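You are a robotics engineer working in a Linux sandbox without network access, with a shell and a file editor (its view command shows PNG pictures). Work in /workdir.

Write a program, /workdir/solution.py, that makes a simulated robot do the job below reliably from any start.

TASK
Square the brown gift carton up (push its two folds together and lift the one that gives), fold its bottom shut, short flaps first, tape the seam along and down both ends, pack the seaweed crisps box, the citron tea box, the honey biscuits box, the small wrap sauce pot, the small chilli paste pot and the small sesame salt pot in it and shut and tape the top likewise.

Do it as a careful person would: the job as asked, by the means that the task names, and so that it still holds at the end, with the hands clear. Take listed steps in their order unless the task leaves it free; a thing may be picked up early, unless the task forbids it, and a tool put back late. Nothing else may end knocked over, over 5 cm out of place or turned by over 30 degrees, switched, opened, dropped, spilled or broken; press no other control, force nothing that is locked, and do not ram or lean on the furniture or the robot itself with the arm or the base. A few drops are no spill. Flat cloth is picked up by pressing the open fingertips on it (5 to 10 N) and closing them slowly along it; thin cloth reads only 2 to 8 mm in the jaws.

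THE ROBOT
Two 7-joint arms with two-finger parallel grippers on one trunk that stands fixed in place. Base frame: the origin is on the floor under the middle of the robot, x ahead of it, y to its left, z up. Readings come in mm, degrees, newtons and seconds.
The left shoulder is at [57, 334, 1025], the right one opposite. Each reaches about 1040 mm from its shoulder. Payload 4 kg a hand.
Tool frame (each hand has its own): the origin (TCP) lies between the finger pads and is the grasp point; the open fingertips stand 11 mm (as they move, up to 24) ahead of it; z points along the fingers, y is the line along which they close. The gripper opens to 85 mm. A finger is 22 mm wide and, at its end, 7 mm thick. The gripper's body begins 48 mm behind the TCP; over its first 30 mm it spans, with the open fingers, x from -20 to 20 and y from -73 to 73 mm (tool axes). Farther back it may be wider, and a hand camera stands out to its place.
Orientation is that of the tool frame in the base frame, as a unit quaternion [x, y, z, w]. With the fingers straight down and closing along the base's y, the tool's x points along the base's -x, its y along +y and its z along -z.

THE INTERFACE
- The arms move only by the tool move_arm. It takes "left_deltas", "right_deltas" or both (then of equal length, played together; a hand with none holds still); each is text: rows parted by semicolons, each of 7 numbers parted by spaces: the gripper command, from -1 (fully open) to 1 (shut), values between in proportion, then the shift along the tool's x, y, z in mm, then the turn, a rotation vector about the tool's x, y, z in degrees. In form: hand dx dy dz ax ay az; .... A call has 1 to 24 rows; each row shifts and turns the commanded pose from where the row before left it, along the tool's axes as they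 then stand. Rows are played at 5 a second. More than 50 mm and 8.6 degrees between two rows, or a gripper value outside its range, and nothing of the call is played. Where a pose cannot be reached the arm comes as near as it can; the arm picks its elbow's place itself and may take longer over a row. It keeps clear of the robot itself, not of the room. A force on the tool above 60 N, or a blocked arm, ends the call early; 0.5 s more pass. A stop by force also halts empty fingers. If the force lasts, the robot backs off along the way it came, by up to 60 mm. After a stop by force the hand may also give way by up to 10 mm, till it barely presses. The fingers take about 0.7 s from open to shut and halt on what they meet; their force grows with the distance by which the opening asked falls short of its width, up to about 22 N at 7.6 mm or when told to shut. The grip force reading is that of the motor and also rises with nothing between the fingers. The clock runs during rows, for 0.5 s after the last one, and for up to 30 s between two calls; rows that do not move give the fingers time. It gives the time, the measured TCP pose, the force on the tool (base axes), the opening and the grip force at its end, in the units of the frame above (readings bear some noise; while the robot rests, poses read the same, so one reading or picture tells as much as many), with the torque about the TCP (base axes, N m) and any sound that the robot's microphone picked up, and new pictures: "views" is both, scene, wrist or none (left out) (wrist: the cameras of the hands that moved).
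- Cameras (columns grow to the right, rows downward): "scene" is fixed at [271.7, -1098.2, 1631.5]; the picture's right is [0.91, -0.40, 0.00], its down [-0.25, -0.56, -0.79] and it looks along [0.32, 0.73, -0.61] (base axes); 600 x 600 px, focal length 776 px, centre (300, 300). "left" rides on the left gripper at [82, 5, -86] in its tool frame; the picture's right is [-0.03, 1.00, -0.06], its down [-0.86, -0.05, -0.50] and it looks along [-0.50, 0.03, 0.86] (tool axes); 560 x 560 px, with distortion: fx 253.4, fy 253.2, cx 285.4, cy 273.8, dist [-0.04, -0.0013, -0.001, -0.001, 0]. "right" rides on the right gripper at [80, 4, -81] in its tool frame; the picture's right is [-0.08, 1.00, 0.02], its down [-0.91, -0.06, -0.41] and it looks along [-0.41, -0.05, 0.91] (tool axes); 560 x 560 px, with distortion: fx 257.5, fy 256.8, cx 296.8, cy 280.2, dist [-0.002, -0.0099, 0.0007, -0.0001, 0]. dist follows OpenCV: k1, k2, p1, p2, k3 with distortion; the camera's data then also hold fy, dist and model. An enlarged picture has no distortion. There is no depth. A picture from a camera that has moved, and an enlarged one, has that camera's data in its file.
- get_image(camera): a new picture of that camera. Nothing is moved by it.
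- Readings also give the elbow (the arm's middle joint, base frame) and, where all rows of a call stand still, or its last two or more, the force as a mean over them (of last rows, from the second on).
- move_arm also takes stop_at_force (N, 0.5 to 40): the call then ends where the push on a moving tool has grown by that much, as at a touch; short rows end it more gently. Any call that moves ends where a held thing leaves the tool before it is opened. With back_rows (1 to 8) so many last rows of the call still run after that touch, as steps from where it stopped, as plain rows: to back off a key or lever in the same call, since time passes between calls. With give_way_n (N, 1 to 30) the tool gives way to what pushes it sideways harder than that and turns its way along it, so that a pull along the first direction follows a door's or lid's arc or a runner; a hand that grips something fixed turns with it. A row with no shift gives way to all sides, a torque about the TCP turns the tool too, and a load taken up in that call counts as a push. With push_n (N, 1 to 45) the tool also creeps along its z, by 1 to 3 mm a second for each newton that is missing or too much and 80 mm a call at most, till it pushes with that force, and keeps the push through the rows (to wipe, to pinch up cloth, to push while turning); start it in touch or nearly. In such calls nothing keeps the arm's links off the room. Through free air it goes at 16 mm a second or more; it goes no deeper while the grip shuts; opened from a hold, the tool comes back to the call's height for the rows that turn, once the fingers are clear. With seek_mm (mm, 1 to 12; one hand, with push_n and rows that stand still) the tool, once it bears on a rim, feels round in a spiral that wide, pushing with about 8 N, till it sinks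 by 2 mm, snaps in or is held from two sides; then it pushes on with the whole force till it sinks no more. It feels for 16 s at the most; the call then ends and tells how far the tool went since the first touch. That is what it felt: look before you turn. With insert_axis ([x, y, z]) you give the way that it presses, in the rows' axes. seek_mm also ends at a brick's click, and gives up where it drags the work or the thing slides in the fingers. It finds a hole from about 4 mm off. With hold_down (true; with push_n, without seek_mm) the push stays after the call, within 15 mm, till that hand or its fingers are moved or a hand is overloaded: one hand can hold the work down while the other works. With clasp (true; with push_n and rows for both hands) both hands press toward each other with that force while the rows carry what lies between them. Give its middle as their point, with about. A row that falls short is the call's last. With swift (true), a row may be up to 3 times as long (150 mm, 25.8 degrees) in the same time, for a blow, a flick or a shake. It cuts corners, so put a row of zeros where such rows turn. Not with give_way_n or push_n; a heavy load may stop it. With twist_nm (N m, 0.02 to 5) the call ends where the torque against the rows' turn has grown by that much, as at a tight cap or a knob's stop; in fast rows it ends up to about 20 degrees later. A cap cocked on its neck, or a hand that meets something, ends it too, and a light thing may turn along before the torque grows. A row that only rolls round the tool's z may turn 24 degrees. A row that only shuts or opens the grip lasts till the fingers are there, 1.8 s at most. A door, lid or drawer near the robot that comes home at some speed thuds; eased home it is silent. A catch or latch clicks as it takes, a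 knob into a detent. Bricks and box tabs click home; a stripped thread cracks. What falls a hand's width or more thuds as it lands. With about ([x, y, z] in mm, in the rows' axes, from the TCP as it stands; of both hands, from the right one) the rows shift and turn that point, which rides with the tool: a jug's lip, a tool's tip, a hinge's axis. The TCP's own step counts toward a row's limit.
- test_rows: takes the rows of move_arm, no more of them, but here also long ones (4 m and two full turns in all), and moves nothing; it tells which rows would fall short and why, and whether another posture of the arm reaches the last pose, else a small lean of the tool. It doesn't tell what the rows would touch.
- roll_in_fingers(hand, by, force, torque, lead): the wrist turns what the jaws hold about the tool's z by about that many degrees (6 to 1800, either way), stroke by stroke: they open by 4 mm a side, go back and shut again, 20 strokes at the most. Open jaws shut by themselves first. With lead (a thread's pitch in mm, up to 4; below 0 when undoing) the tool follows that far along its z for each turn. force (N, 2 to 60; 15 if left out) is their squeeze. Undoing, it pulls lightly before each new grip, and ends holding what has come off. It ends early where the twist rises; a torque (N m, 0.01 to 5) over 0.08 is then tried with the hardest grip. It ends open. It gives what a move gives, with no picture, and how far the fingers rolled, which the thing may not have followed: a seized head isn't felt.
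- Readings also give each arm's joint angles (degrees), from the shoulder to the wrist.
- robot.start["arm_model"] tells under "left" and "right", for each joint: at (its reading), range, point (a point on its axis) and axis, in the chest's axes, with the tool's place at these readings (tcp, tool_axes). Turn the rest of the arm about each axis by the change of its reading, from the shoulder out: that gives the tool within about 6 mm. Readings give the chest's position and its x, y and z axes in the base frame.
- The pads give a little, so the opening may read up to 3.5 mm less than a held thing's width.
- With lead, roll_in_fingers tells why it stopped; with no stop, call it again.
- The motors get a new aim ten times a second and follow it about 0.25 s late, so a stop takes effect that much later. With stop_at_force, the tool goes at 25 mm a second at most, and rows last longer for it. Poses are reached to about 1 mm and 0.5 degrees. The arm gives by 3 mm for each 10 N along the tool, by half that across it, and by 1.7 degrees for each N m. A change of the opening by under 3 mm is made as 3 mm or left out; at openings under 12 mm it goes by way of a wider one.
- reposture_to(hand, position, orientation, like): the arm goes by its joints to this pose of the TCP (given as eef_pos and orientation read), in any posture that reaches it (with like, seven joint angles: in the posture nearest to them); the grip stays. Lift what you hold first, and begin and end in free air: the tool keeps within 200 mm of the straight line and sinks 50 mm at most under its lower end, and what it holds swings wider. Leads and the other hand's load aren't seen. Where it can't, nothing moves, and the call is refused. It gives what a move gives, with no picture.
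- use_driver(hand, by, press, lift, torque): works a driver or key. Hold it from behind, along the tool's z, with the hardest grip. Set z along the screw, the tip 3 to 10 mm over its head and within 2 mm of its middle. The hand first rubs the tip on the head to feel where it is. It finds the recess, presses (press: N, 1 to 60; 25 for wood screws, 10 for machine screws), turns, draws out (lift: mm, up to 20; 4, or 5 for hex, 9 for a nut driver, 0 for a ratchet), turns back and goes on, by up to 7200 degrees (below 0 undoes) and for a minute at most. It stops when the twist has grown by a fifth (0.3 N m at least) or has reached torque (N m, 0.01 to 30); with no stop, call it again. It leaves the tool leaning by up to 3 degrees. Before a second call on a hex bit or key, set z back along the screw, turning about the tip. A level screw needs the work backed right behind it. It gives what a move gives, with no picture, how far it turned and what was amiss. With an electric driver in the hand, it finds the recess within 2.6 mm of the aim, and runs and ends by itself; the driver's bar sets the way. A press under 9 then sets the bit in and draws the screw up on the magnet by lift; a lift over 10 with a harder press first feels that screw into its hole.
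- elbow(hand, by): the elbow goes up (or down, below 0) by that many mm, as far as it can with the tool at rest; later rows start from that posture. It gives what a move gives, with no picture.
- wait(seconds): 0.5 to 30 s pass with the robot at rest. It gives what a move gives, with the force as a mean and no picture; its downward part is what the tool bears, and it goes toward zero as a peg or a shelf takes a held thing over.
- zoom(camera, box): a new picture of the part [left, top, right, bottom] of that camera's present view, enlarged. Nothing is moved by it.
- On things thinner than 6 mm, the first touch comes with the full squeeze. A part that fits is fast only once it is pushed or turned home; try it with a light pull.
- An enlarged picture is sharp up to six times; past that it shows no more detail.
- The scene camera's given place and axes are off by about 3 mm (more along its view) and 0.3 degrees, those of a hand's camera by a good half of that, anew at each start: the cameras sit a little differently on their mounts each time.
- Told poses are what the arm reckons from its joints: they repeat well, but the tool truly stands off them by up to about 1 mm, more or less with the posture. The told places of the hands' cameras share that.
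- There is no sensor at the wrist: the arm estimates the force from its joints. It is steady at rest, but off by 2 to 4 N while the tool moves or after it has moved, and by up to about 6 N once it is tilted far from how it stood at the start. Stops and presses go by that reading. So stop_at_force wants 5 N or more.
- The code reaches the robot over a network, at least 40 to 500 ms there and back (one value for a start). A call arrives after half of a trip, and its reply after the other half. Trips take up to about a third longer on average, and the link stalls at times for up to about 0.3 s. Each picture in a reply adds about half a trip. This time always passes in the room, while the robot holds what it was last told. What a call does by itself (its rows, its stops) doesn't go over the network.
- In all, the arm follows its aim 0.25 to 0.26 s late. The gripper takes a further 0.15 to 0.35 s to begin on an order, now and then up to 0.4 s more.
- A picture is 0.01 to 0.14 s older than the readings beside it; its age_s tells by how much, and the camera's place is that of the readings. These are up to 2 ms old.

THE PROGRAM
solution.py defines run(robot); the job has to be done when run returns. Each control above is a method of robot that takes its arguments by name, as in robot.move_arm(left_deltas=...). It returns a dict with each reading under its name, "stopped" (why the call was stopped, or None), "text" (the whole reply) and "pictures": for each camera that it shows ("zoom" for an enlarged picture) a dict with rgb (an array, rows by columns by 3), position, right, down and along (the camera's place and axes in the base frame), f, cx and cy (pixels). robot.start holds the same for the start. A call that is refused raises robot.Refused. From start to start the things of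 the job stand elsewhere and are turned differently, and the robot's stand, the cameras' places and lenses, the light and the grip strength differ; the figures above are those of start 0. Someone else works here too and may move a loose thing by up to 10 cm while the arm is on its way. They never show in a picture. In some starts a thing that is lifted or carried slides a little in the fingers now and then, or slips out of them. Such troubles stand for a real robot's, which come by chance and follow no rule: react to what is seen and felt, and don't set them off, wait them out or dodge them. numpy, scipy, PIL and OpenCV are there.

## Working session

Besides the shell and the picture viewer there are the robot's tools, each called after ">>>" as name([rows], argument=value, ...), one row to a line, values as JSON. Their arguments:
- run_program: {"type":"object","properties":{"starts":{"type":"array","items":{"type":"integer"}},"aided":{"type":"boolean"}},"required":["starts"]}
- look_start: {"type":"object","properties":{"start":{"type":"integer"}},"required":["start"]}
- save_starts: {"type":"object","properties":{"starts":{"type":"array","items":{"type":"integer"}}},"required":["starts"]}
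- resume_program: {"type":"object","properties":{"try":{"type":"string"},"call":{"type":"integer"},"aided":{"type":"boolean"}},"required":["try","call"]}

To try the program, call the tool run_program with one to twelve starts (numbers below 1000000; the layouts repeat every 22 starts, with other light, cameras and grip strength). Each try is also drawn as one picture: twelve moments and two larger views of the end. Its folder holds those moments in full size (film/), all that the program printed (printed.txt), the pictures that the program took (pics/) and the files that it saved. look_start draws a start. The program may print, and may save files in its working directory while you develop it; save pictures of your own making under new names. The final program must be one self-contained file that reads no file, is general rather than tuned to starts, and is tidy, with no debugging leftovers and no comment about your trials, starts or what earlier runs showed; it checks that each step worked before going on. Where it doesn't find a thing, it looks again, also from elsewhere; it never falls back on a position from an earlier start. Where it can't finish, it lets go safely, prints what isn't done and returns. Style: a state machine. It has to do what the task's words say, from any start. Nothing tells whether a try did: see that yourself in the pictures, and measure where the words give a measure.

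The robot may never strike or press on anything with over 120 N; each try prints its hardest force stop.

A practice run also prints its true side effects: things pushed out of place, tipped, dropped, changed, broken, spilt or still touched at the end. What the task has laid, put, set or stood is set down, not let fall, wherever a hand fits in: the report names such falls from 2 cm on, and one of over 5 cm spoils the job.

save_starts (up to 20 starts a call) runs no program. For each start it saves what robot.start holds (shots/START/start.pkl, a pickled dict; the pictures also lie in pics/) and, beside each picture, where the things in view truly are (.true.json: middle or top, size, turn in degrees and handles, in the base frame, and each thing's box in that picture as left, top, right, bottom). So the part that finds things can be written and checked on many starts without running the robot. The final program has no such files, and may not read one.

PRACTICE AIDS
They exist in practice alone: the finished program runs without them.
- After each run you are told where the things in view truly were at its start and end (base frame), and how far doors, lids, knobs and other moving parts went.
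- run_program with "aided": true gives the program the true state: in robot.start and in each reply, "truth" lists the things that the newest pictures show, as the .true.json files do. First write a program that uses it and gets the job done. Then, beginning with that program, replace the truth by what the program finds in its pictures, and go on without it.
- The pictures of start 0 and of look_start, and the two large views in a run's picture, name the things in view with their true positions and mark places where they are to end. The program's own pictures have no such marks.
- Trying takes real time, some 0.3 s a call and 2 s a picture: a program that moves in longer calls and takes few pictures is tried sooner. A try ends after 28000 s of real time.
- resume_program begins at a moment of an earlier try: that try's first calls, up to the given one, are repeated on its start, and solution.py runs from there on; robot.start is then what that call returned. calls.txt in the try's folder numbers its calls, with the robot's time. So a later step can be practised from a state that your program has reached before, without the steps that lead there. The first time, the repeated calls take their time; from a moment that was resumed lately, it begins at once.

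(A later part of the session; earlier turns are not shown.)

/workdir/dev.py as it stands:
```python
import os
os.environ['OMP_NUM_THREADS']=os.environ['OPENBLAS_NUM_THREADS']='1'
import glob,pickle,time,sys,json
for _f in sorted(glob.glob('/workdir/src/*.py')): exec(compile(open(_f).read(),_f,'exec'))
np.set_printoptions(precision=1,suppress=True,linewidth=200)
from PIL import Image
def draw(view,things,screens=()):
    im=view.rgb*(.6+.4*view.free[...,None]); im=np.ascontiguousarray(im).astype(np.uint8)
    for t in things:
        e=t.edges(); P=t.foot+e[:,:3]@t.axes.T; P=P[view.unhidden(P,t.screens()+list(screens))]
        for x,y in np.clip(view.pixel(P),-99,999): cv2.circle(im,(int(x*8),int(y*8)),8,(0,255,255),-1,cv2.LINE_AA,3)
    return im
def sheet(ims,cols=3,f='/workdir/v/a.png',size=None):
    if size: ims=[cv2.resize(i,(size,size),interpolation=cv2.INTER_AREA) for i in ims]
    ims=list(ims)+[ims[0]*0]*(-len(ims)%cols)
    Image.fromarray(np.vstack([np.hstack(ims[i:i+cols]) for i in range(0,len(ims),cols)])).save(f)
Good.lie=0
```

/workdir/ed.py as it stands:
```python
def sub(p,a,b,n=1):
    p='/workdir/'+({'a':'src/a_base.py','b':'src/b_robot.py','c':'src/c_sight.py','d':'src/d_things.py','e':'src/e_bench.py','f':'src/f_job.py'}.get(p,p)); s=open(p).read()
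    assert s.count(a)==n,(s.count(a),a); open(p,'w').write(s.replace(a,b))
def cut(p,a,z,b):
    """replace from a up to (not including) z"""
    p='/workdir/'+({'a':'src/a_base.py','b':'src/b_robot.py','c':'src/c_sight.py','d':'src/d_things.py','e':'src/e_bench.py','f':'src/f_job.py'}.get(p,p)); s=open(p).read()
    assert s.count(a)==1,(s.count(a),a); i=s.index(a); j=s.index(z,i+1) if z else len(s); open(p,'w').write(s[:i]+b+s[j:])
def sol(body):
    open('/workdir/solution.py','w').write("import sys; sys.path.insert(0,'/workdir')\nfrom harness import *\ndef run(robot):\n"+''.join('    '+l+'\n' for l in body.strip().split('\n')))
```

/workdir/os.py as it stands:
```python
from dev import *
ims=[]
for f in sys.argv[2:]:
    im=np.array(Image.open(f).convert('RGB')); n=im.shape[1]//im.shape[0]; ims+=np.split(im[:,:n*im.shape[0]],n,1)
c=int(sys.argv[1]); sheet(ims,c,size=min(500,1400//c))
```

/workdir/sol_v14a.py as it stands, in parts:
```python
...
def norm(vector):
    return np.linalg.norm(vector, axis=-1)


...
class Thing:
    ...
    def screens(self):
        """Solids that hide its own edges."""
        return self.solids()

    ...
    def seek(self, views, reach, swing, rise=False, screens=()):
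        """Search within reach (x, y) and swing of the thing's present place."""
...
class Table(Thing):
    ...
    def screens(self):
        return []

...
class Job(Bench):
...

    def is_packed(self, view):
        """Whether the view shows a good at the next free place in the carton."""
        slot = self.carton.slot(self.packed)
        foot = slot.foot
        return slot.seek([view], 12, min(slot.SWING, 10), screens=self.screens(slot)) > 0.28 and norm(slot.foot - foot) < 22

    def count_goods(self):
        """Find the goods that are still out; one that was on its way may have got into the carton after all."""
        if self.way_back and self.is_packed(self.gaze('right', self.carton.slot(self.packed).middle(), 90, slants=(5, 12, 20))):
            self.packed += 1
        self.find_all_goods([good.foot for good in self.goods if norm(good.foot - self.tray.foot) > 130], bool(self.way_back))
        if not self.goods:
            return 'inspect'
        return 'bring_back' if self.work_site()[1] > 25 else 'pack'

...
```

```bash
cd /workdir && sed -n 112,410p src/b_robot.py
```

```text
        tool, rotation, places, _ = self.forward(postures)
        links = np.concatenate([np.linspace(places[:, a], places[:, b], 7, axis=1) for a, b in ((1, 3), (3, 5))], 1)
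        links = np.concatenate([links, np.full(links.shape[:2] + (1,), 56.0)], 2)
        return np.concatenate([links, carried(hand, tool, rotation)], 1)


class Rig:
    """The two arms: what they were told, what they read, and how they get about."""

    def __init__(self, robot):
        self.robot, self.start, self.reading = robot, robot.start, dict(robot.start)
        chest = np.array(robot.start['chest position'])
        self.arm = {h: Arm(robot.start['arm_model'][h], chest) for h in HANDS}
        self.trunk = block(chest - 500 * UP, (300, 900, 960))
        self.aim = {h: self.pose(h) for h in HANDS}
        self.opening = {h: self.width(h) for h in HANDS}
        self.load = dict.fromkeys(HANDS, NO_BALLS)
        self.random = np.random.default_rng(0)

    def call(self, name, **arguments):
        reply = getattr(self.robot, name)(**arguments)
        self.reading.update(reply)
        return reply

    def pose(self, hand):
        rotation = Rotation.from_quat(self.reading[hand + '_orientation']).as_matrix()
        return np.array(self.reading[hand + '_eef_pos'], float), rotation

    def posture(self, hand):
        return np.radians(self.reading[hand + '_joint angles'])

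    def width(self, hand):
        return float(np.clip(self.reading[hand + '_width'], 0, 85))

    def force(self, hand):
        return np.array(self.reading[hand + '_wrist_force'], float)

    def lag(self, hand, point=np.zeros(3)):
        """How far a point of the tool is held back from its aim: a fine measure of contact."""
        (position, axes), (aim, aim_axes) = self.pose(hand), self.aim[hand]
        return position + axes @ point - aim - aim_axes @ point

    def hand(self, hand):
        return np.vstack([hand_balls(self.width(hand)), self.load[hand]])

    def balls(self, hand):
        return self.arm[hand].balls(self.posture(hand), self.hand(hand))[0]

    def swept(self, hand, poses, seeds=None):
        """Balls that fill the arm all along the poses."""
        way = self.arm[hand].follow(poses, seeds)[0][0]
        picks = np.unique(np.linspace(0, len(way) - 1, 6).astype(int))
        return self.arm[hand].balls(way[picks], self.hand(hand)).reshape(-1, 4)

    def move(self, paths, step=25, twist=7, rest=0, stop_at_force=None):
        """Lead the hands through their lists of poses, by at most step and twist a row.

        With stop_at_force it tells whether the move ended at a touch; any other early end is a Trouble.
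        """
        filled = fill_in([[self.aim[h]] + list(path) for h, path in paths.items()], step, twist)
        paths = {hand: path + path[-1:] * rest for hand, path in zip(paths, filled)}
        while any(paths.values()):
            arguments = {hand + '_deltas': self.rows(hand, path[:24]) for hand, path in paths.items()}
            reply = self.call('move_arm', **arguments, **({'stop_at_force': stop_at_force} if stop_at_force else {}))
            why, played = reply['stopped'] or ('out of reach' in reply['text'] and 'a pose was out of reach'), 24
            if why:
                touched, aims = 'as was asked' in why, dict(self.aim)
                self.aim.update({h: self.pose(h) for h in (paths if touched else HANDS)})
                if touched:
                    return True
                self.heed(why, [h for h in HANDS if h + ' hand' in why])
                played, count = int(re.search(r'\d+|$', why).group() or 24), max(map(len, paths.values()))
                paths = {hand: paths.get(hand, [aims[hand]] * count) for hand in HANDS}
                played = min(played, count - 1)
            paths = {hand: path[played:] for hand, path in paths.items()}
        return False

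    def heed(self, why, hands):
        """Raise a stop as a Trouble, unless fingers that only rested on something have lost touch with it."""
        if 'held thing' not in why:
            raise Trouble(why)
        for hand in hands:
            if len(self.load[hand]):
                self.load[hand] = NO_BALLS
                raise Trouble('the %s hand has lost what it held' % hand)

    def rows(self, hand, poses):
        """The text that leads the hand's aim through the poses."""
        changes = map(pose_change, [self.aim[hand]] + poses, poses)
        self.aim[hand] = poses[-1]
        return ';'.join(' '.join('%.4f' % value for value in (1 - self.opening[hand] / 42.5, *shift, *spin)) for shift, spin in changes)

    def go(self, hand, *poses, **options):
        return self.move({hand: poses}, **options)

    def shift(self, hand, offset, **options):
        return self.go(hand, shifted(self.aim[hand], offset), **options)

    def touch(self, hand, offset, force=7):
        """Feel along the offset; gives the pose at the touch."""
        if not self.shift(hand, offset, step=2.5, stop_at_force=force):
            raise Trouble('the %s hand felt nothing where it should have' % hand)
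        return self.pose(hand)

    def creep(self, hand, pose):
        """Go to the pose, but stop short at anything that is in the way."""
        if self.go(hand, pose, step=5, stop_at_force=9):
            raise Trouble('the %s hand met something on its way' % hand)

    def bear(self, hand, push, depth, point=np.zeros(3), loose=False):
        """Push on till the tool is held back by that depth, at about a newton a millimetre, or a loose thing slides."""
        held = -np.inf
        for _ in range(7):
            before, held = held, -self.lag(hand, point) @ push
            if abs(depth - held) < 1 or loose and 0.6 * depth < held < before + 0.2 < depth:
                return
            self.shift(hand, (depth - held) * push, step=3)
        if held < 0.6 * depth:
            raise Trouble('the %s hand finds nothing to press on' % hand)

    def jaws(self, **widths):
        widths = {h: width for h, width in widths.items() if abs(width - self.opening[h]) > 0.5}
        if widths:
            self.opening.update(widths)
            self.move({h: [self.aim[h]] for h in widths})

    def nip(self, hand, width):
        """Close lightly on something frail: much more than a millimetre under its width the jaws would crush it."""
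        for squeeze in (0.7, 0.8, 0.9, 1, 1, 1.1):
            self.jaws(**{hand: width + 4})
            self.jaws(**{hand: width - squeeze})
            if self.grip_force(hand) > 0.65:
                return True
        return False

    def grip_force(self, hand):
        """The mean of a few readings; a single one is too noisy for a light grip."""
        return np.mean([self.call('wait', seconds=0.5)[hand + '_gripper_force'] for _ in range(3)])

    def squeeze(self, hand, width, by):
        """Ask for less than the width; tells whether the fingers were halted near it."""
        self.jaws(**{hand: width - by})
        return abs(self.width(hand) - width) < max(5.5, by - 15)

    def room(self, hand, postures, solids):
        """The arm's distances from each solid, the trunk and the other arm: a column for each posture."""
        balls = self.arm[hand].balls(postures, self.hand(hand))
        trunk = gap_to_solids(balls[:, 5:], [self.trunk]) + 20
        return np.vstack([gaps_to_solids(balls, solids), trunk, gap_to_balls(balls, self.balls(OTHER[hand])) - 10])

    def best(self, hand, way, ranges, solids, width=0, wanted=12, others=None, fussy=2):
        """The arguments for way() that give the clearest and easiest poses, and their merit (0 at best).

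        Each range lists the values of one argument, the preferred ones first.
        """
        arm, rated = self.arm[hand], []
        balls = np.vstack([hand_balls(width), self.load[hand]])
        for ranked in product(*map(enumerate, ranges)):
            ranks, choice = zip(*ranked)
            poses = way(*choice)
            if max(map(arm.stretch, poses)) < 0:
                swept = carried(balls, *map(np.array, zip(*poses[:1] + fill_in([poses], 15, 10)[0])))
                gap = gap_to_solids(swept, solids).min()
                gap = gap if others is None else min(gap, gap_to_balls(swept, others).min() - 10)
                rated.append((2 * min(gap - wanted, 0) + 8 * min(gap, 0) - fussy * sum(ranks), choice, poses))
        winner = None, -np.inf
        for merit, choice, poses in sorted(rated, key=lambda entry: -entry[0])[:25]:
            if merit > max(winner[1] + 1, -90):
                ways, ease = arm.follow(poses)
                if others is not None and ease[0] > 0:
                    ease = [min(e, gap_to_balls(arm.balls(w[::2], NO_BALLS), others).min() - 15) for w, e in zip(ways, ease)]
                merit += min(max(ease) - 18, 0)
                if max(ease) > 1 and merit > winner[1]:
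                    winner = choice, merit
        return winner

    def approach(self, hand, poses, solids, others=None, then=None):
        """Bring the hand to the first pose; where the robot picks another posture than asked, the way is planned anew."""
        for _ in range(4):
            if self.travel(hand, self.way_to(hand, poses, solids, others, then), poses[0]):
                return
        if norm(self.aim[hand][0] - poses[0][0]) > 1:
            raise Trouble('the %s arm does not keep to its way' % hand)

    def way_to(self, hand, poses, solids, others, then):
        """A way to the first pose, in a posture from which the arm can go through the others, and then on to more."""
        arm, now, plans = self.arm[hand], self.posture(hand), []
        ways, ease = arm.follow(poses)
        ways, ease = ways[ease > 0], ease[ease > 0]
        others = self.balls(OTHER[hand]) if others is None else others
        if len(ways):
            room = np.array([gap_to_balls(arm.balls(way[::2], NO_BALLS), others).min() for way in ways])
            elbow = np.array([arm.forward(way)[2][:, 3, 2].min() for way in ways])
            merit = np.minimum(ease, 22) + np.minimum(room, 70) / 2 + elbow / 40 - np.abs(ways[:, 0, 4])
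            merit -= 8 * arm.effort(now, ways[:, 0]) if len(self.load[hand]) else 2.5 * np.abs(ways[:, 0] - now).max(1)
            if then:
                later, ease = arm.follow(then)
                merit += (np.minimum(ease, 22) - 12 * arm.effort(ways[:, :1], later[:, 0])).max(1)
            for margin, i in product((30, 12), np.argsort(-merit)[:9:3]):
                way = self.free_way(hand, now, ways[i, 0], solids, margin)
                if way is not None:
                    detour = arm.detours(way) / (20 if len(self.load[hand]) else 60)
                    plans.append((merit[i] + margin / 3 - detour, way))
                    if detour < 16:
                        break
        if not plans:
            raise Trouble('the %s hand finds no free way to its work' % hand)
        return max(plans, key=lambda plan: plan[0])[1]

    def free_way(self, hand, start, goal, solids, margin):
        """Postures that lead from start to goal and keep the margin, except close to either end."""
        arm, ends = self.arm[hand], np.array([start, goal])
        room_at_ends = self.room(hand, ends, solids)

        def leg(a, b):
            return np.linspace(a, b, 3 + int(np.abs(a - b).max() / 0.06))

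        def clear(postures):
            needed = (room_at_ends[:, None] - 3 + 2 * margin * np.abs(postures[:, None] - ends).max(2)).min(2)
            return (self.room(hand, postures, solids) >= np.minimum(needed, margin)).all(0)

        shares, spread = np.resize((0.5, 0.5, 0.1, 0.9), 120)[:, None], np.linspace(0, 1, 120)[:, None]
        vias = start + shares * (goal - start) + 0.7 * spread * self.random.normal(size=(120, 7))
        over_the_line = np.hstack([1 - shares, shares]) @ arm.forward(ends)[0] + self.random.uniform(0, 200, (120, 1)) * UP
        vias = np.vstack([vias, arm.solve(vias, (over_the_line, arm.forward(vias)[1]), 4)[0]])
        vias = np.clip(vias, arm.low + 0.1, arm.high - 0.1)
        ways = np.hstack([np.linspace(start, vias, 6, axis=1), np.linspace(vias, goal, 6, axis=1)])
        vias = vias[np.argsort(arm.detours(ways) + 100 * norm(np.diff(ways, axis=1)).sum(1) + 150 * (np.arange(240) > 0))]
        firsts, lasts = [], []
        for via in vias[clear(vias)][:120]:
            first, last = clear(leg(start, via)).all(), clear(leg(via, goal)).all()
            if first and last:
                return np.vstack([leg(start, via)[:-1], leg(via, goal)])
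            firsts, lasts = firsts + [via] * int(first), lasts + [via] * int(last)
        for a, b in product(firsts[:6], lasts[:6]):
            if clear(leg(a, b)).all():
                return np.vstack([leg(start, a)[:-1], leg(a, b)[:-1], leg(b, goal)])
        return None

    def travel(self, hand, way, pose):
        """Go along a way of the joints to the pose, and tell whether the arm kept to it; a refused piece is halved."""
        tool, rotation = self.arm[hand].forward(way)[:2]
        tool[-1], rotation[-1] = pose
        here, stops = 0, list(self.waypoints(way, tool))
        while stops:
            i = stops[0]
            try:
                reply = self.call('reposture_to', hand=hand, position=tool[i].tolist(), like=np.degrees(way[i]).tolist(),
                                  orientation=Rotation.from_matrix(rotation[i]).as_quat().tolist())
                self.aim[hand] = self.pose(hand) if reply['stopped'] else (tool[i], rotation[i])
                if reply['stopped']:
                    self.heed(reply['stopped'], [hand])
                    continue
            except self.robot.Refused:
                if i - here > 3:
                    stops.insert(0, (here + i) // 2)
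                    continue
                self.go(hand, *zip(tool[here + 1:i + 1], rotation[here + 1:i + 1]))
            here = stops.pop(0)
            if np.abs(self.posture(hand) - way[here]).max() > 0.2:
                return False
        return True

    def swivel(self, hand):
        """Swing the elbow a little to the left; the tool stays where it is."""
        now = self.posture(hand)
        swung = self.arm[hand].solve(now + 0.5 * np.eye(7)[2:3], self.aim[hand], 10)[0]
        self.travel(hand, np.vstack([now, swung]), self.aim[hand])

    @staticmethod
    def waypoints(way, tool):
        """Cut a way into pieces that are straight for the joints and nearly so for the tool."""
        first = 0
        for i in range(2, len(way)):
            bend = np.abs(np.linspace(way[first], way[i], i + 1 - first) - way[first:i + 1]).max()
            stray = norm(np.linspace(tool[first], tool[i], i + 1 - first) - tool[first:i + 1]).max()
            sag = min(tool[first, 2], tool[i, 2]) - tool[first:i + 1, 2].min()
            if bend > 0.01 or stray > 140 or sag > 30:
                first = i - 1
                yield first
        yield len(way) - 1

    def view(self, hand, centre=None, radius=0, masked=True):
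        """A picture from the hand's camera, enlarged to what lies within the radius of the centre."""
        lens = self.start['pictures'][hand]
        box = [0, 0, *lens['rgb'].shape[1::-1]]
        if centre is not None:
            position, axes = self.pose(hand)
            start = Rotation.from_quat(self.start[hand + '_orientation']).as_matrix()
            ray = start @ axes.T @ (centre - position) + self.start[hand + '_eef_pos'] - lens['position']
            depth = max(ray @ lens['along'], 1)
            half = int(np.clip(lens['f'] * radius * norm(ray) / depth ** 2, 50, box[2] / 2))
            spot = lens['f'] * np.array([ray @ lens['right'], ray @ lens['down']]) / depth + (lens['cx'], lens['cy'])
            column, row = np.clip(spot, half, box[2] - half).astype(int).tolist()
            box = [column - half, row - half, column + half, row + half]
        picture = self.call('zoom', camera=hand, box=box)['pictures']['zoom']
        return View(picture, np.vstack([self.balls(h) for h in HANDS]) if masked else NO_BALLS)
```

```bash
cd /workdir && python3 - <<'E'
from ed import *
cut('f',"    def is_packed(self, view):","    def count_goods",'''    def is_packed(self, view):
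        """Whether the view shows a good at the next free place in the carton; a box has to hide the pot under it."""
        def score(number):
            slot = self.carton.slot(number)
            foot = slot.foot
            return slot.seek([view], 12, min(slot.SWING, 10), screens=self.screens(slot)) * (norm(slot.foot - foot) < 22)

        under = score(self.packed - 3) if self.packed >= 3 else 0
        return score(self.packed) > max(under, 0.3)

''')
E
cat > t2.py <<'E'
# call pattern of a try
import sys
for d in sys.argv[1:]:
    L=[l.split() for l in open('runs/%s/calls.txt'%d) if l[0].isdigit()]
    print(d,''.join(('[%s]'%l[0] if int(l[0])%20==0 else '')+l[3][0] for l in L))
E
python3 t2.py 100_start143 100_start146 100_start153; ls runs/100_start146/pics/*.png | xargs -n1 basename | cut -c1-3 | tr '\n' ' '
```

```text
100_start143 rrzrzrrzrzrzmrmrzzm[20]mmmmmmmmmmmmmrrzmrrz[40]mrrrmrrzzmmmmmmmmmmr[60]rzmrrzmrrmrrzzmmmmmm[80]mrzmrrzrrmrzzmmmmmmr[100]zzmmmmmrrmmmmmmmrrrm[120]mmmmrrzmmmmmrrmmmrrz[140]rrzrzrzrzrrzrzrrzrzr[160]zrzmrrrmmmrrrmmmmmrr[180]zrzrzrzrrzrzmrrmmmrr[200]rmmmmmrrzrzrrzrzrrzr[220]rzmrmmmrmmmmmmrzrrzr[240]zrzrrzrrzrzrzrzrrmmm[260]mmmrrzmmmmmrrrzmmmmm[280]mmmmmmmmmrrrmmmmrrmm[300]mmmmmmmrrmmmrrmmmmmr[320]rzmrzrzrzmrrrrmrzzmm[340]mmmmmrzmrrzmrrrmrrzz[360]mmmmmmmrzmrrzrzrmrrz[380]mmmwwwrrzmmmmmzmrrzm[400]mmwwwrrzmmmmmzmrrrzm[420]mmwwwrrzmmmmmzmrrrzm[440]mmwwwmwwwrrzmmmmmzmr[460]rzmmrrrzrzrrrzrzrzrr[480]rzrrrrzmmmwwwmwwwrrz[500]mmmmmzmrrzmmmwwwmmww[520]wmmwwwmwwwrrzmmmmmzm[540]rrzrzrrmrzzmmmmmmrzz[560]mmmmmrrmmmmmmmrrmmmm[580]mrzmmmmmrrzmmmmmmmmm[600]mmmmrrmmmmrrmmmmmmmm[620]mrrmmmrrmmmmmrrzmrzr[640]zrzrr
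100_start146 rrzrzrrzrzrzmrmrzzm[20]mmmmmmmrzmrzmrmrzzmm[40]mmmmmmmmmmmmrrzmrrzm[60]rrmrrzzmmmmmmmmmmrrr[80]mrrzmrzmrrrmrzzmmmmm[100]mmrrzmrrzrrmrzzmmmmm[120]mrzzmmmmmrrmmmmmmmrr[140]rmmmmmrrzmmmmmrrrrzm[160]mmmmmmmmmmmmmrrmmmmr[180]rmmmmmmmmmmmrrmmmrrr[200]rmmmmmrzmrzrzrzmrrrm[220]rrrzzmmmmmmmrzmrzmrr[240]mrrzzmmmmmmmrzmrrzrz[260]rmrrrzmmmwwwrrzmmmmm[280]zmrrzmmmwwwrrzmmmmmz[300]mrrrrzmmmwwwrrrrmmmm[320]mrrrmrrzmmmwwwrrzmmm[340]mmzmrzmmmwwwmwwwrmmm[360]mmrmrrzmmmwwwmwwwrrz[380]mmmmmzmrrzmmrrzmrzrr[400]zrzrzrrrzmrrrzmmmwww[420]mmwwwmmwwwmwwwrmmmmm[440]rrrzmmmwwwmwwwrrzmmm[460]mmzmrrrzmmmwwwmmwwwm[480]wwwrrmmmmmrrrrmrrrzm[500]mmwwwmwwwrrzmmmmmzmr[520]rzmrzrmrzzmmmmmmrzzm[540]mmmmrmmmmmmmrrmmmmmr[560]rzmmmmmrrzmmmmmmmmmm[580]mmmmrmmmmrrmmmmmmmmm[600]mmrrmmmrrrrmmmmmrzmr[620]zrzrzrrr
100_start153 rrzrzrzrzrzmrmrzzmm[20]mmmmmmmrzmrzmrmrrzzm[40]mmmmmmmmmmmmmrrzmrrz[60]mrmrrzzmmrrmrrzmrrzm[80]rrmrzzmmmmmmmmmrrzmr[100]rzmrrmrzzmmmmmmmmmrr[120]rmrrzmrzmrrmrrzzmmmm[140]mmmrrzmrrzrrrmrzzmmm[160]mmmrzzmmmmmrrmmmmmmm[180]rrrrmmmmmmrrzmmmmmrr[200]zmmrrrrmmmmmrrzrzrzr[220]rzrrzrzrzrzrzrzrzrrr[240]rmmmmmmrzmmmmmrrzmmm[260]mmmmmmmmmmmrrrmmmmrr[280]rmmmmmmmmmmrrmmmrrmm[300]mmmrrzmrzrzrzmrrmrrr[320]zzmmmmmmmrzmrzmrrmrr[340]zzmmmmmmmrzmrrzrzrmr[360]rrzmmmwwwrrzmmmmmzmr[380]rzmmmwwwrrzmmmmmzmrr[400]zmmmwwwrrzmmmmmzrrzm[420]mmwwwmwwwrrmmmmmrmrr[440]rzmmmwwwmmwwwmmwwwmw[460]wwrrzmmmmmzmrrrzmmmw[480]wwmwwwmmrzmrrzrrrzrz[500]rzrrrzmrzmmmwwwmmwww[520]mwwwrrmmmmmrrrzmmmww[540]wmwwwrrzmmmmmzmrrzmm[560]mwwwmwwwrrzmmmmmzmrr[580]zmrzrmrzzmmmmmmrrzzm[600]mmmmrrmmmmmmmrrmmmmm[620]rzmmmmmrrzmrrmrrmmmm[640]mrrzrzrrzrzrzrzrzrrz[660]mrrmmmrmmmmmmrzrzrzr[680]zrzrrzrzrzrzrrmmmmmr[700]rzmmmmmrrzmmmmmmmmmm[720]mmmmrrmmmmrrmmmmmmmm[740]mmrrmmmrrmmmmmrrzmrz[760]rzrzrrr
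000 000 000 004 006 010 013 016 023 024 036 040 048 049 071 076 085 086 108 111 120 121 132 137 143 144 153 154 182 195 250 253 255 257 267 268 278 281 289 290 299 303 306 312 321 328 332 342 348 354 378 387 393 397 418 432 438 442 448 451 454 456 458 462 468 499 512 518 524 556 569 575 579 583 587 588 596 597 621 629 680 683 685 687 
```

```bash
cd /workdir && cat > zs.py <<'E'
# the zoom pictures of a try between two calls
import sys,glob,os
out=[]
for d,a,b in zip(*[iter(sys.argv[2:])]*3):
    L=[l.split() for l in open('runs/%s/calls.txt'%d) if l[0].isdigit()]
    Z=[int(l[0]) for l in L if l[3]=='zoom']; F=sorted(glob.glob('runs/%s/pics/*_zoom.png'%d))
    out+=[f for z,f in zip(Z,F) if int(a)<=z<=int(b)]; print([z for z in Z if int(a)<=z<=int(b)],[(l[0],l[1],l[3][0]) for l in L if int(a)<=int(l[0])<=int(a)+3])
os.system('./py os.py %s %s'%(sys.argv[1],' '.join(out)))
E
python3 zs.py 4 100_start146 389 389 100_start146 404 413 100_start143 461 461 100_start143 476 486
```

```text
[389] [('389', '921.9', 'z'), ('390', '926.0', 'm'), ('391', '929.6', 'm'), ('392', '932.5', 'r')]
[404, 408, 413] [('404', '963.5', 'z'), ('405', '966.1', 'r'), ('406', '971.9', 'r'), ('407', '975.1', 'r')]
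[461] [('461', '1256.6', 'z'), ('462', '1260.7', 'm'), ('463', '1263.5', 'm'), ('464', '1268.5', 'r')]
[477, 481, 486] [('476', '1303.2', 'r'), ('477', '1303.3', 'z'), ('478', '1306.2', 'r'), ('479', '1313.6', 'r')]
```

View /workdir/v/a.png

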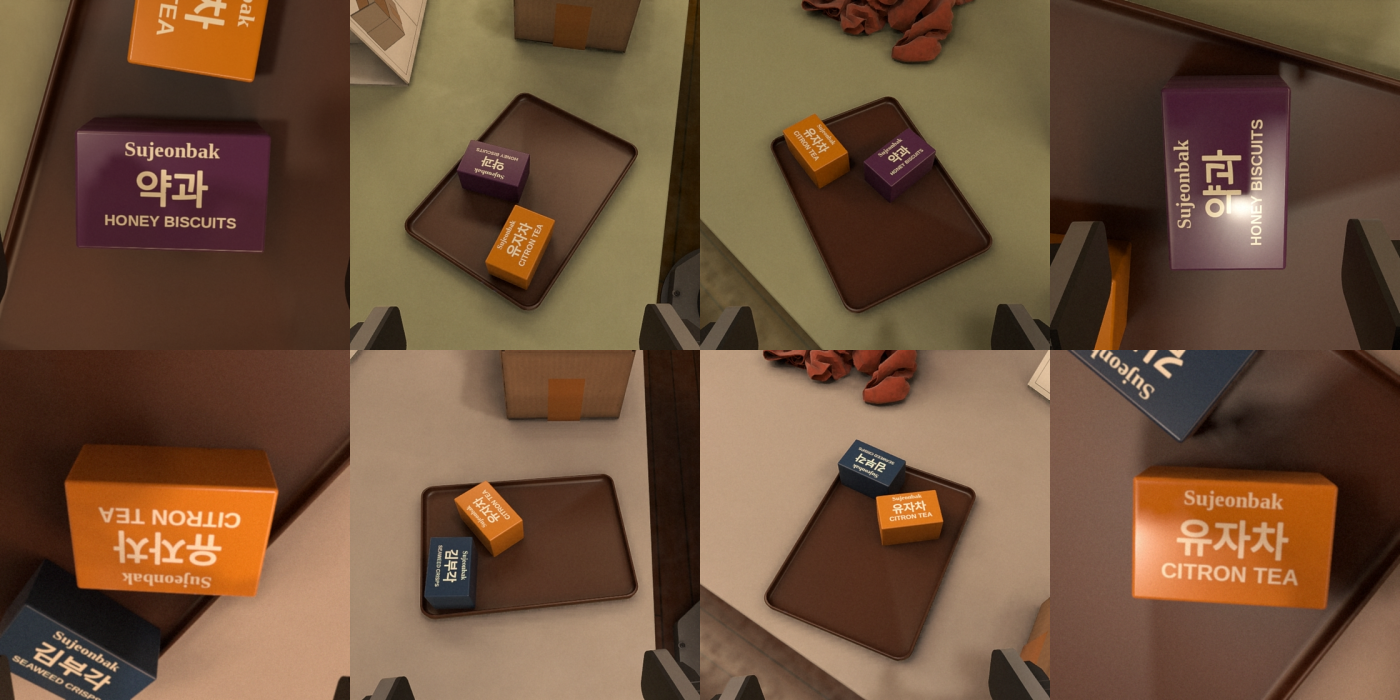

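```bash
cd /workdir && sed -n 100,215p src/f_job.py; python3 zs.py 4 100_start153 55 88
```

```text
            return 'draw_gun_aside'
        if not change.any():
            return 'open_up'

        def slid(share):
            return moved(flat, flat.foot + share * change[:3], flat.yaw + share * change[3])

        def way(hand, tilt, swing):
            axes = leaning(self.homeward(hand, flat.foot, SIDE[hand] * swing), tilt)
            poses = [touching(slid(share).at(140 * SIDE[hand], 0, 16), axes, -UP) for share in (0, 0.5, 1)]
            return [shifted(poses[0], 110 * UP), *poses, shifted(poses[-1], 60 * UP)]

        choices, others = {}, None
        for hand in HANDS[::-1]:
            choices[hand] = self.plan(hand, way, ((hand,), (20, 35, 45), (30, 0, 60)), solids, others=others)
            self.reach(hand, way(*choices[hand]), 0, alone=hand == 'right')
            others = rig.balls(hand)
        self.confirm(flat, *HANDS)
        paths = {hand: way(*choices[hand]) for hand in HANDS}
        self.guesses = [slid(1)] + [slid(1).opened(corner) for corner in (6, 16) if isinstance(flat, SlackCarton)]
        self.slides += 1
        rig.move({hand: paths[hand][1:2] for hand in HANDS})
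        for hand in HANDS:
            rig.bear(hand, -UP, 4)
            paths[hand] = [shifted(pose, rig.aim[hand][0] - paths[hand][1][0]) for pose in paths[hand]]
        rig.move({hand: paths[hand][2:-1] for hand in HANDS}, step=6, rest=2)
        rig.move({hand: paths[hand][-1:] for hand in HANDS}, step=10)
        return 'inspect'

    def draw_gun_aside(self):
        """Slide the tape gun a little away from the carton; it goes back to its place after the taping."""
        rig, carton, grip = self.rig, self.carton, Gun.grip(25)
        self.grasp_gun(grip)
        home = self.gun
        aside = moved(home, home.foot + 35 * carton.axes[:, 0], home.yaw + np.clip(carton.yaw + 90 - home.yaw, -20, 20))
        rig.go('right', aside.way_down(grip, self.cant, short=True)[1], step=4, twist=2)
        self.gun, self.gun_home = moved(aside, aside.at(-6, 0, 0), aside.yaw), home
        self.let_gun_go()
        return 'inspect'

    def drift(self):
        """How far the carton is best moved along while it opens, to have room and reach for squaring it."""
        flat, drifts = self.carton, steps(-90, 50, 10)
        places = np.array([(*flat.at(drift, 0, 0), flat.yaw) for drift in drifts])
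        overhang = [(-185 - out, y, 0.87 * out, CARD) for out in (15, 30, 45, 60) for y in steps(-126, 126, 30)]
        fingers = carried(hand_balls(0), *fold_pose(FlatCarton((0, 0, 0), 0), 'left', FOLD_LEANS[1], FOLD_GAP))
        halo = at_places(np.vstack([overhang, fingers, (205, -15, 70, 30), (-275, -50, 35, 5)]), places)
        merit = 2 * np.minimum(gap_to_solids(halo, self.solids(flat, self.table)) - 20, 0) - 0.01 * np.abs(drifts)
        merit += np.minimum(self.inward(at_places([(15, -116, 0, 0)], places))[:, 0] - 18, 0)
        return drifts[np.argmax(merit - 0.2 * self.strain('left', [(-70, -375, 190)], places))] * flat.axes[:, 0]

    def open_up(self):
        """Push the two folds together, and lift the right one as it gives."""
        rig, flat, drift = self.rig, self.carton, self.drift()

        def way(hand, lean):
            poses = [shifted(fold_pose(flat, hand, lean, FOLD_GAP), height * UP) for height in (90, 14)]
            for corner in (2, 4, 6, 8, 11, 14, 18, 22, *range(27, 73, 5)):
                squeeze = np.interp(corner, (2, 8, 22, 40), (21, 21, 9, 4))
                offset = np.interp(corner, (22, 72), (0, 1)) * drift + (hand == 'right') * swung(flat, corner)
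                poses.append(shifted(fold_pose(flat, hand, lean, -squeeze), offset))
            return poses

        leans, solids = {}, self.solids(flat, self.table)
        for hand in HANDS[::-1]:
            leans[hand] = self.plan(hand, way, ((hand,), FOLD_LEANS), solids, wanted=8)[1]
            self.reach(hand, way(hand, leans[hand]), 0, alone=hand == 'right')
        self.confirm(flat, *HANDS, rise=True)
        paths, errors = {hand: way(hand, leans[hand]) for hand in HANDS}, {}
        rig.move({hand: paths[hand][1:2] for hand in HANDS}, step=15)
        for hand, (slope, height) in FOLD_CONTACT.items():
            sunk = paths[hand][1][0][2] - rig.touch(hand, -35 * UP)[0][2]
            errors[hand] = 14 + height - 22 * sind(slope) - sunk
            paths[hand] = [shifted(pose, errors[hand] * UP) for pose in paths[hand]]
            rig.go(hand, shifted(paths[hand][1], -13.5 * UP))
        if abs(errors['left'] - errors['right']) > 4.5:
            raise Trouble('a hand came down on something else than the table')
        error = flat.foot[2] + np.mean(list(errors.values())) - self.table.foot[2]
        flat.foot[2] = self.table.foot[2]
        for thing in filter(None, [*self.things(), self.gun_home]):
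            thing.foot = thing.foot + error * UP
        self.guesses = [moved(flat, flat.foot + drift, flat.yaw).opened(corner) for corner in (24, 14, 34)]
        rig.move({hand: paths[hand][2:10] for hand in HANDS}, step=3)
        rig.move({hand: paths[hand][10:] for hand in HANDS}, step=8, rest=10)
        back = [shifted(paths['right'][-1], swung(flat, corner) - swung(flat, 72)) for corner in range(67, 26, -5)]
        rig.go('right', *back, shifted(back[-1], 12 * flat.axes[:, 0]), shifted(back[-1], 12 * flat.axes[:, 0] + 90 * UP), step=12)
        rig.shift('left', -11 * flat.axes[:, 0])
        rig.shift('left', 110 * UP)
        return 'inspect'

    def square_up(self):
        """The creases spring back by half, so pin the carton by its lowest flap and bend them far past square."""
        rig, carton = self.rig, self.carton
        first = carton.angle['corner']

        def pin(tilt, swing, roll):
            toward = heading(carton.yaw - 90 + swing)
            pose = touching(carton.flat().at(-40, -116, CARD), leaning(toward, tilt, roll), -UP)
            return [shifted(pose, 90 * toward + 60 * UP), shifted(pose, 35 * toward + 14 * UP), shifted(pose, 8 * UP), pose]

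        def pushed(lean, corner):
            flat = carton.flat()
            down = -flat.axes @ (cosd(max(corner, 70)), 0, sind(max(corner, 70)))
            return shifted(fold_pose(flat, 'right', lean), swung(flat, corner) + 14 * down)

        def push(lean):
            start = shifted(pushed(lean, first), 18 * carton.axes[:, 0])
            return [shifted(start, 90 * UP), start] + [pushed(lean, corner) for corner in steps(first + 5, 138, 6)]

        try:
            if first < 13 or self.inward(carton.flat().at(-40, -116, 0)) < -8:
                raise Trouble('the carton cannot be pinned where it lies')
            lean, = self.plan('right', push, (FOLD_LEANS,), self.solids(carton))
            self.reach('right', push(lean), 0, others=rig.swept('left', pin(58, -25, 270)))
            others = rig.swept('right', push(lean), rig.posture('right'))
            rising = [solid for corner in steps(first, 138, 6) for solid in carton.flat().opened(corner).sides('left', 'right', 'far')[1::3]]
[55, 59, 65, 66, 74, 78, 84, 85] [('55', '135.1', 'z'), ('56', '137.2', 'm'), ('57', '141.6', 'r'), ('58', '144.4', 'r')]
```

View /workdir/v/a.png

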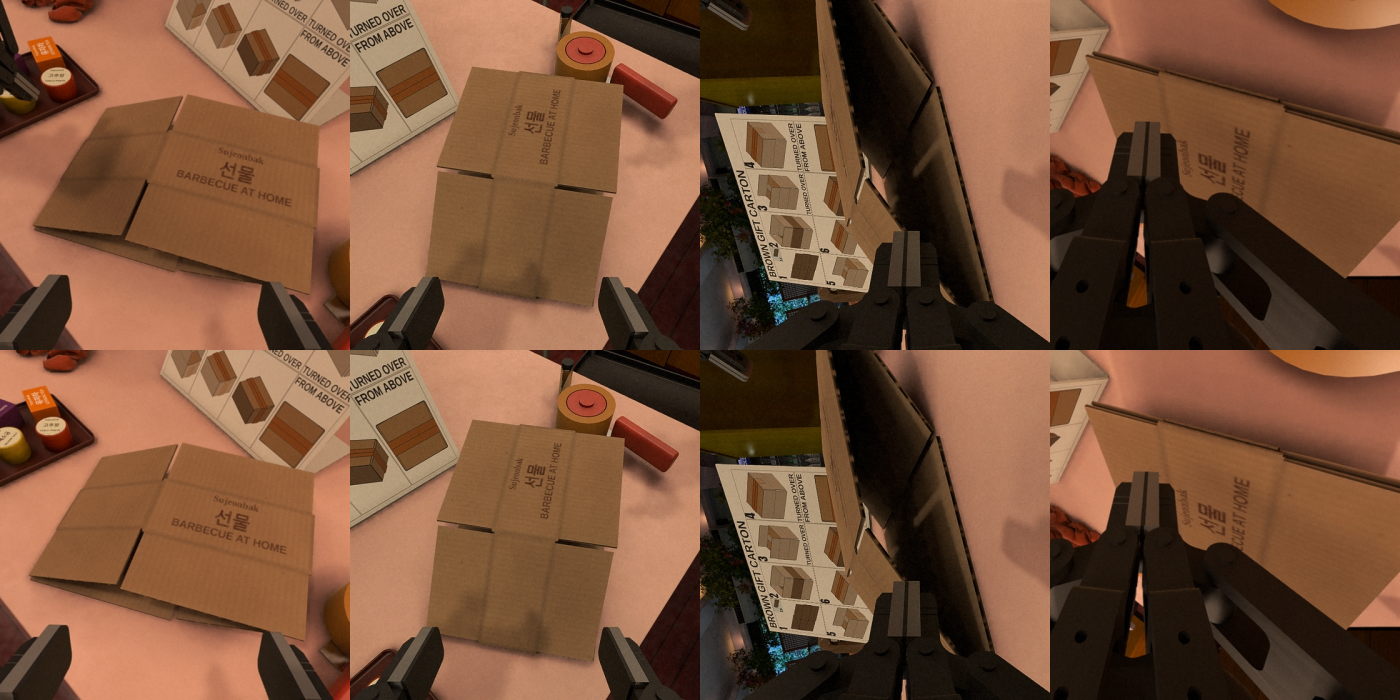

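```bash
cd /workdir && sed -n 215,245p src/f_job.py; sed -n '60,72p;80,92p' runs/100_start153/calls.txt | tr '\n' ';'; cat > solution.py <<'E'
def run(robot):
    print(robot.start['text'])
E
```

```text
            rising = [solid for corner in steps(first, 138, 6) for solid in carton.flat().opened(corner).sides('left', 'right', 'far')[1::3]]
            ranges = (58, 52, 64, 70), (-10, -25, 5, -40), (270, 90)
            choice = self.plan('left', pin, ranges, self.solids(carton, self.table) + rising, wanted=9, others=others)
        except Trouble:
            if first > 42:
                raise
            self.carton = SlackCarton(carton)
            return 'make_room'
        self.reach('left', pin(*choice), 0, alone=False, others=others)
        self.confirm(carton, *HANDS, correct=False)
        rig.go('left', *pin(*choice)[1:3], step=15)
        rig.bear('left', -UP, 6)
        self.guesses = [carton.flat().opened(corner) for corner in (86, 74, 62, 50, 10)]
        rig.go('right', *push(lean)[1:5], step=16, rest=2)
        self.expect('right', push(lean)[4], 'the carton does not open any further')
        swing_back = [pushed(lean, corner) for corner in steps(135, 66, 6)]
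        rig.go('right', *push(lean)[5:], step=16, rest=5)
        rig.go('right', *swing_back, *swing_back[::-1], pushed(lean, 139), step=16, rest=10)
        rig.go('right', *swing_back, shifted(swing_back[-1], 80 * UP), step=16)
        rig.go('left', *pin(*choice)[2::-1], step=15)
        return 'inspect'

    # ---- turning the carton

    def work_site(self):
        """A place near the carton with room all round, which both arms reach well, and how much better it is than its own."""
        here = np.append(self.carton.foot, self.carton.yaw)
        places = np.vstack([places_round(self.carton, 130, 10, steps(-90, -70, 5)), here])
        hands = [(172 * s, y, 62, 36) for s in (-1, 1) for y in (-50, 0, 40)] + [(195 * s, -50, 25, 8) for s in (-1, 1)]
        body = [(x, y, z, 10) for x in steps(-108, 108, 54) for y, z in ((-126, 10), (0, 10), (126, 10), (160, 130))]
        solids = self.solids(self.carton, self.table, self.gun) + (self.gun_home or self.gun).solids()
60 150.7 s move_arm;61 157.0 s reposture_to;62 159.4 s move_arm;63 162.4 s reposture_to;64 165.5 s reposture_to;65 165.7 s zoom;66 166.0 s zoom;67 168.9 s move_arm;68 171.8 s move_arm;69 176.6 s reposture_to;70 179.5 s reposture_to;71 181.4 s move_arm;72 185.9 s reposture_to;80 206.8 s reposture_to;81 209.8 s reposture_to;82 212.8 s move_arm;83 218.4 s reposture_to;84 218.6 s zoom;85 218.8 s zoom;86 221.7 s move_arm;87 222.8 s move_arm;88 225.9 s move_arm;89 231.0 s move_arm;90 236.5 s move_arm;91 239.8 s move_arm;92 244.1 s move_arm;
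```

>>> resume_program(try="100_start153", call=67)

```text
start 153: the program ran to its end; ended at 169 s after 0 calls; force stops 1, the hardest at 60 N; side effects: none; picture: runs/101_start153/film.png
truly, at the start (base frame, mm): brown gift carton middle [655.0, -278.0, 751.0], turned -70.0 degrees; seaweed crisps box middle [630.0, 51.0, 771.0], turned -85.0 degrees; brown gift carton inside top [618.0, -291.0, 833.0], turned -70.0 degrees; citron tea box middle [786.0, -12.0, 771.0], turned 61.0 degrees; honey biscuits box middle [711.0, 24.0, 771.0], turned 7.0 degrees; small wrap sauce pot middle [612.0, -28.0, 771.0], turned -38.0 degrees; small chilli paste pot middle [740.0, -89.0, 771.0], turned -52.0 degrees; small sesame salt pot middle [676.0, -49.0, 771.0], turned 14.0 degrees; brown gift carton left bottom flap middle [569.0, -283.0, 758.0], turned to 0.0 degrees (shut 90.0, open 0.0); brown gift carton front bottom flap middle [574.0, -308.0, 751.0], turned to 0.0 degrees (shut 90.0, open 0.0); brown gift carton back bottom flap middle [629.0, -458.0, 761.0], turned to 0.0 degrees (shut 90.0, open 0.0); brown gift carton left wall middle [646.0, -254.0, 758.0], turned to 2.0 degrees (shut 90.0, open 0.0); brown gift carton back wall middle [710.0, -428.0, 761.0], turned to 178.0 degrees (shut 90.0, open 0.0); brown gift carton left top flap middle [724.0, -226.0, 758.0], turned to 0.0 degrees (shut 90.0, open 0.0); brown gift carton front top flap middle [736.0, -248.0, 751.0], turned to 0.0 degrees (shut 90.0, open 0.0); brown gift carton back top flap middle [791.0, -398.0, 761.0], turned to 0.0 degrees (shut 90.0, open 0.0)
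truly, at the end (base frame, mm): brown gift carton middle [665.0, -314.0, 751.0], turned -74.0 degrees; seaweed crisps box middle [630.0, 51.0, 771.0], turned -85.0 degrees; brown gift carton inside top [627.0, -324.0, 833.0], turned -74.0 degrees; citron tea box middle [786.0, -12.0, 771.0], turned 61.0 degrees; honey biscuits box middle [711.0, 24.0, 771.0], turned 7.0 degrees; small wrap sauce pot middle [612.0, -28.0, 771.0], turned -38.0 degrees; small chilli paste pot middle [740.0, -89.0, 771.0], turned -52.0 degrees; small sesame salt pot middle [676.0, -49.0, 771.0], turned 14.0 degrees; brown gift carton front bottom flap middle [582.0, -337.0, 751.0], turned to 0.0 degrees (shut 90.0, open 0.0); brown gift carton left bottom flap middle [577.0, -305.0, 788.0], turned to 0.0 degrees (shut 90.0, open 0.0); brown gift carton back bottom flap middle [622.0, -477.0, 821.0], turned to 0.0 degrees (shut 90.0, open 0.0); brown gift carton left wall middle [656.0, -282.0, 788.0], turned to 24.4 degrees (shut 90.0, open 0.0); red tape gun middle [668.0, -666.0, 778.0], turned -21.0 degrees; brown gift carton right wall middle [714.0, -485.0, 784.0], turned to 24.4 degrees (shut 90.0, open 0.0); brown gift carton back wall middle [705.0, -454.0, 821.0], turned to 155.6 degrees (shut 90.0, open 0.0); brown gift carton right bottom flap middle [635.0, -508.0, 784.0], turned to -0.0 degrees (shut 90.0, open 0.0)
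truly, parts that move: brown gift carton left bottom flap turns from 90 (shut) to 0 (open) degrees: 0 at the start, 0 to 0 on the way, 0 at the end; brown gift carton front bottom flap turns from 90 (shut) to 0 (open) degrees: 0 at the start, 0 to 0 on the way, 0 at the end; brown gift carton back bottom flap turns from 90 (shut) to 0 (open) degrees: 0 at the start, 0 to 0 on the way, 0 at the end; brown gift carton left wall turns from 90 (shut) to 0 (open) degrees: 2 at the start, 2 to 73.6 on the way, 24.4 at the end; brown gift carton back wall turns from 90 (shut) to 0 (open) degrees: 178 at the start, 106.4 to 178 on the way, 155.6 at the end; brown gift carton left top flap turns from 90 (shut) to 0 (open) degrees: 0 at the start, 0 to 0 on the way, 0 at the end; brown gift carton front top flap turns from 90 (shut) to 0 (open) degrees: 0 at the start, 0 to 0 on the way, 0 at the end; brown gift carton back top flap turns from 90 (shut) to 0 (open) degrees: 0 at the start, 0 to 0 on the way, 0 at the end
time: 168.9
left_eef_pos: [530.2, -374.2, 783.8]
left_orientation: [-0.448, 0.692, -0.475, 0.307]
left_wrist_force: [-0.4, -0.5, -2.3]
left_wrist_torque: [-0.01, -0.22, 0.06]
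left_width: 0.0
left_gripper_force: 24.8
left_joint angles: [71.6, 75.9, 2.7, 61.6, -72.7, -43.9, 132.5]
left_elbow: [193.8, -56.0, 1127.0]
right_eef_pos: [736.0, -589.9, 912.9]
right_orientation: [0.727, -0.608, 0.031, -0.317]
right_wrist_force: [-0.6, -0.1, 0.9]
right_wrist_torque: [0.26, 0.0, -0.03]
right_width: 0.0
right_gripper_force: 22.8
right_joint angles: [-46.1, 63.7, -34.3, 43.1, -6.0, 68.1, -46.0]
right_elbow: [315.9, -604.9, 1214.0]
left joints allow a turn about the tool's z of: [40.0, -360.0]
chest position: [0.2, -0.1, 1024.7]
chest axes: [[1.0, 0.0, 0.0], [0.0, 1.0, 0.0], [0.0, 0.0, 1.0]]
stops so far: 1, the hardest at 60 N
stopped in row 8 (left hand): the force on the tool passed its limit at 60 N (the readings are from after the stop); the commanded pose is now the measured one
```

```bash
cd /workdir && sed -n 1,32p src/b_robot.py; grep -n "class Table" -A16 src/d_things.py; grep -n "def touching" -A6 src/*.py; cat drystubs.py; grep -n "self.table)" src/f_job.py
```

```text
# ---------------------------------------------------------------- the robot

EYE = np.array([81, 4, -83])
NO_BALLS = np.empty((0, 4))
WORST_MERIT = -70


def fingertip(width):
    """How far the fingertips stand ahead of the TCP at this opening."""
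    return np.sqrt(57.15 ** 2 - (width / 2 - 5) ** 2) - 32.6


def touching(point, axes, push, width=0):
    """The pose in which the fingertips, centred on the point, reach just as far as it along the push."""
    lead = 11 * abs(axes[:, 0] @ push) + (width / 2 + 7) * abs(axes[:, 1] @ push)
    return point - lead * push - fingertip(width) * axes[:, 2], axes


def hand_balls(width):
    """Balls that fill the gripper, its camera and the wrist, in the tool frame."""
    pad, tip = width / 2, fingertip(width)
    knuckle, joint = np.array([pad + 25, tip - 50]), np.array([55 + pad / 6, -63 - 0.565 * pad])
    half = [(x, pad + 3.5, tip - 3.5, 3.5) for x in (-7.5, 7.5)]
    half += [(x, pad + 6.5, tip - back, 6.5) for x in (-4.5, 4.5) for back in (12, 22, 32)]
    half += [(x, *place, 8) for x in (-7, 7) for place in np.linspace(knuckle, joint, 4)]
    half += [(0, pad + 14, tip - 44, 11), (0, 18, -68, 20), (0, 35, -85, 20), (45, 20, -156, 28)]
    half += [(-41, 8, -94, 13), (-41, 8, -112, 13)]
    middle = [(0, 0, -108, 38), (85, 0, -101, 22), (62, 0, -132, 18), (58, 0, -156, 24)]
    middle += [(0, 0, -back, 47) for back in (150, 190, 230, 270)]
    return np.array(half + [(x, -y, z, r) for x, y, z, r in half] + middle, float)


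7:class Table(Thing):
8-    """The table: its foot point lies on the front edge of its top, and x points inward."""
9-    NAME, BLUR = 'table', 4
10-    ends = ()
11-
12-    def shape(self):
13-        """Beyond either end of the work, other furniture may rise above the top."""
14-        return [block((400, 0, -40), (800, 2400, 80))] + [block((200, y + 400 * np.sign(y), 0), (1600, 800, 440)) for y in self.ends]
15-
16-    def screens(self):
17-        return []
18-
19-    def edges(self):
20-        return line((0, -400, 0), (0, 550, 0), spacing=6)
21-
22-
23-class Tray(Thing):
src/b_robot.py:13:def touching(point, axes, push, width=0):
src/b_robot.py-14-    """The pose in which the fingertips, centred on the point, reach just as far as it along the push."""
src/b_robot.py-15-    lead = 11 * abs(axes[:, 0] @ push) + (width / 2 + 7) * abs(axes[:, 1] @ push)
src/b_robot.py-16-    return point - lead * push - fingertip(width) * axes[:, 2], axes
src/b_robot.py-17-
src/b_robot.py-18-
src/b_robot.py-19-def hand_balls(width):
_pu=Job.pick_up
def pu(s,hand,good,width,fetch):
    b=sys._getframe(1).f_locals; notes.append('%s%s%d%s%.0f'%(good.NAME[0],hand[0],width,'>' if b['end'] is b['slot'] else '~',b['best'][0])); return _pu(s,hand,good,width,fetch)
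Job.pick_up=pu
85:        solids, rim = self.solids(flat, self.table), outline(FlatCarton.shape(flat)[0], 25)[::2, :4] * (1, 1, 0, 0) + (0, 0, 12, 0)
147:        merit = 2 * np.minimum(gap_to_solids(halo, self.solids(flat, self.table)) - 20, 0) - 0.01 * np.abs(drifts)
163:        leans, solids = {}, self.solids(flat, self.table)
217:            choice = self.plan('left', pin, ranges, self.solids(carton, self.table) + rising, wanted=9, others=others)
420:        choice = self.plan('right', gun.way_down, ((grip,), CANTS), self.solids(gun, self.table), width=50, fussy=6)
440:            solids = self.solids(self.gun, self.table)
535:        choice = self.plan('right', way, ranges, self.solids(gun, self.table) + self.table.solids()[:1], width=46, wanted=6)
556:        solids = self.solids(self.table)
```

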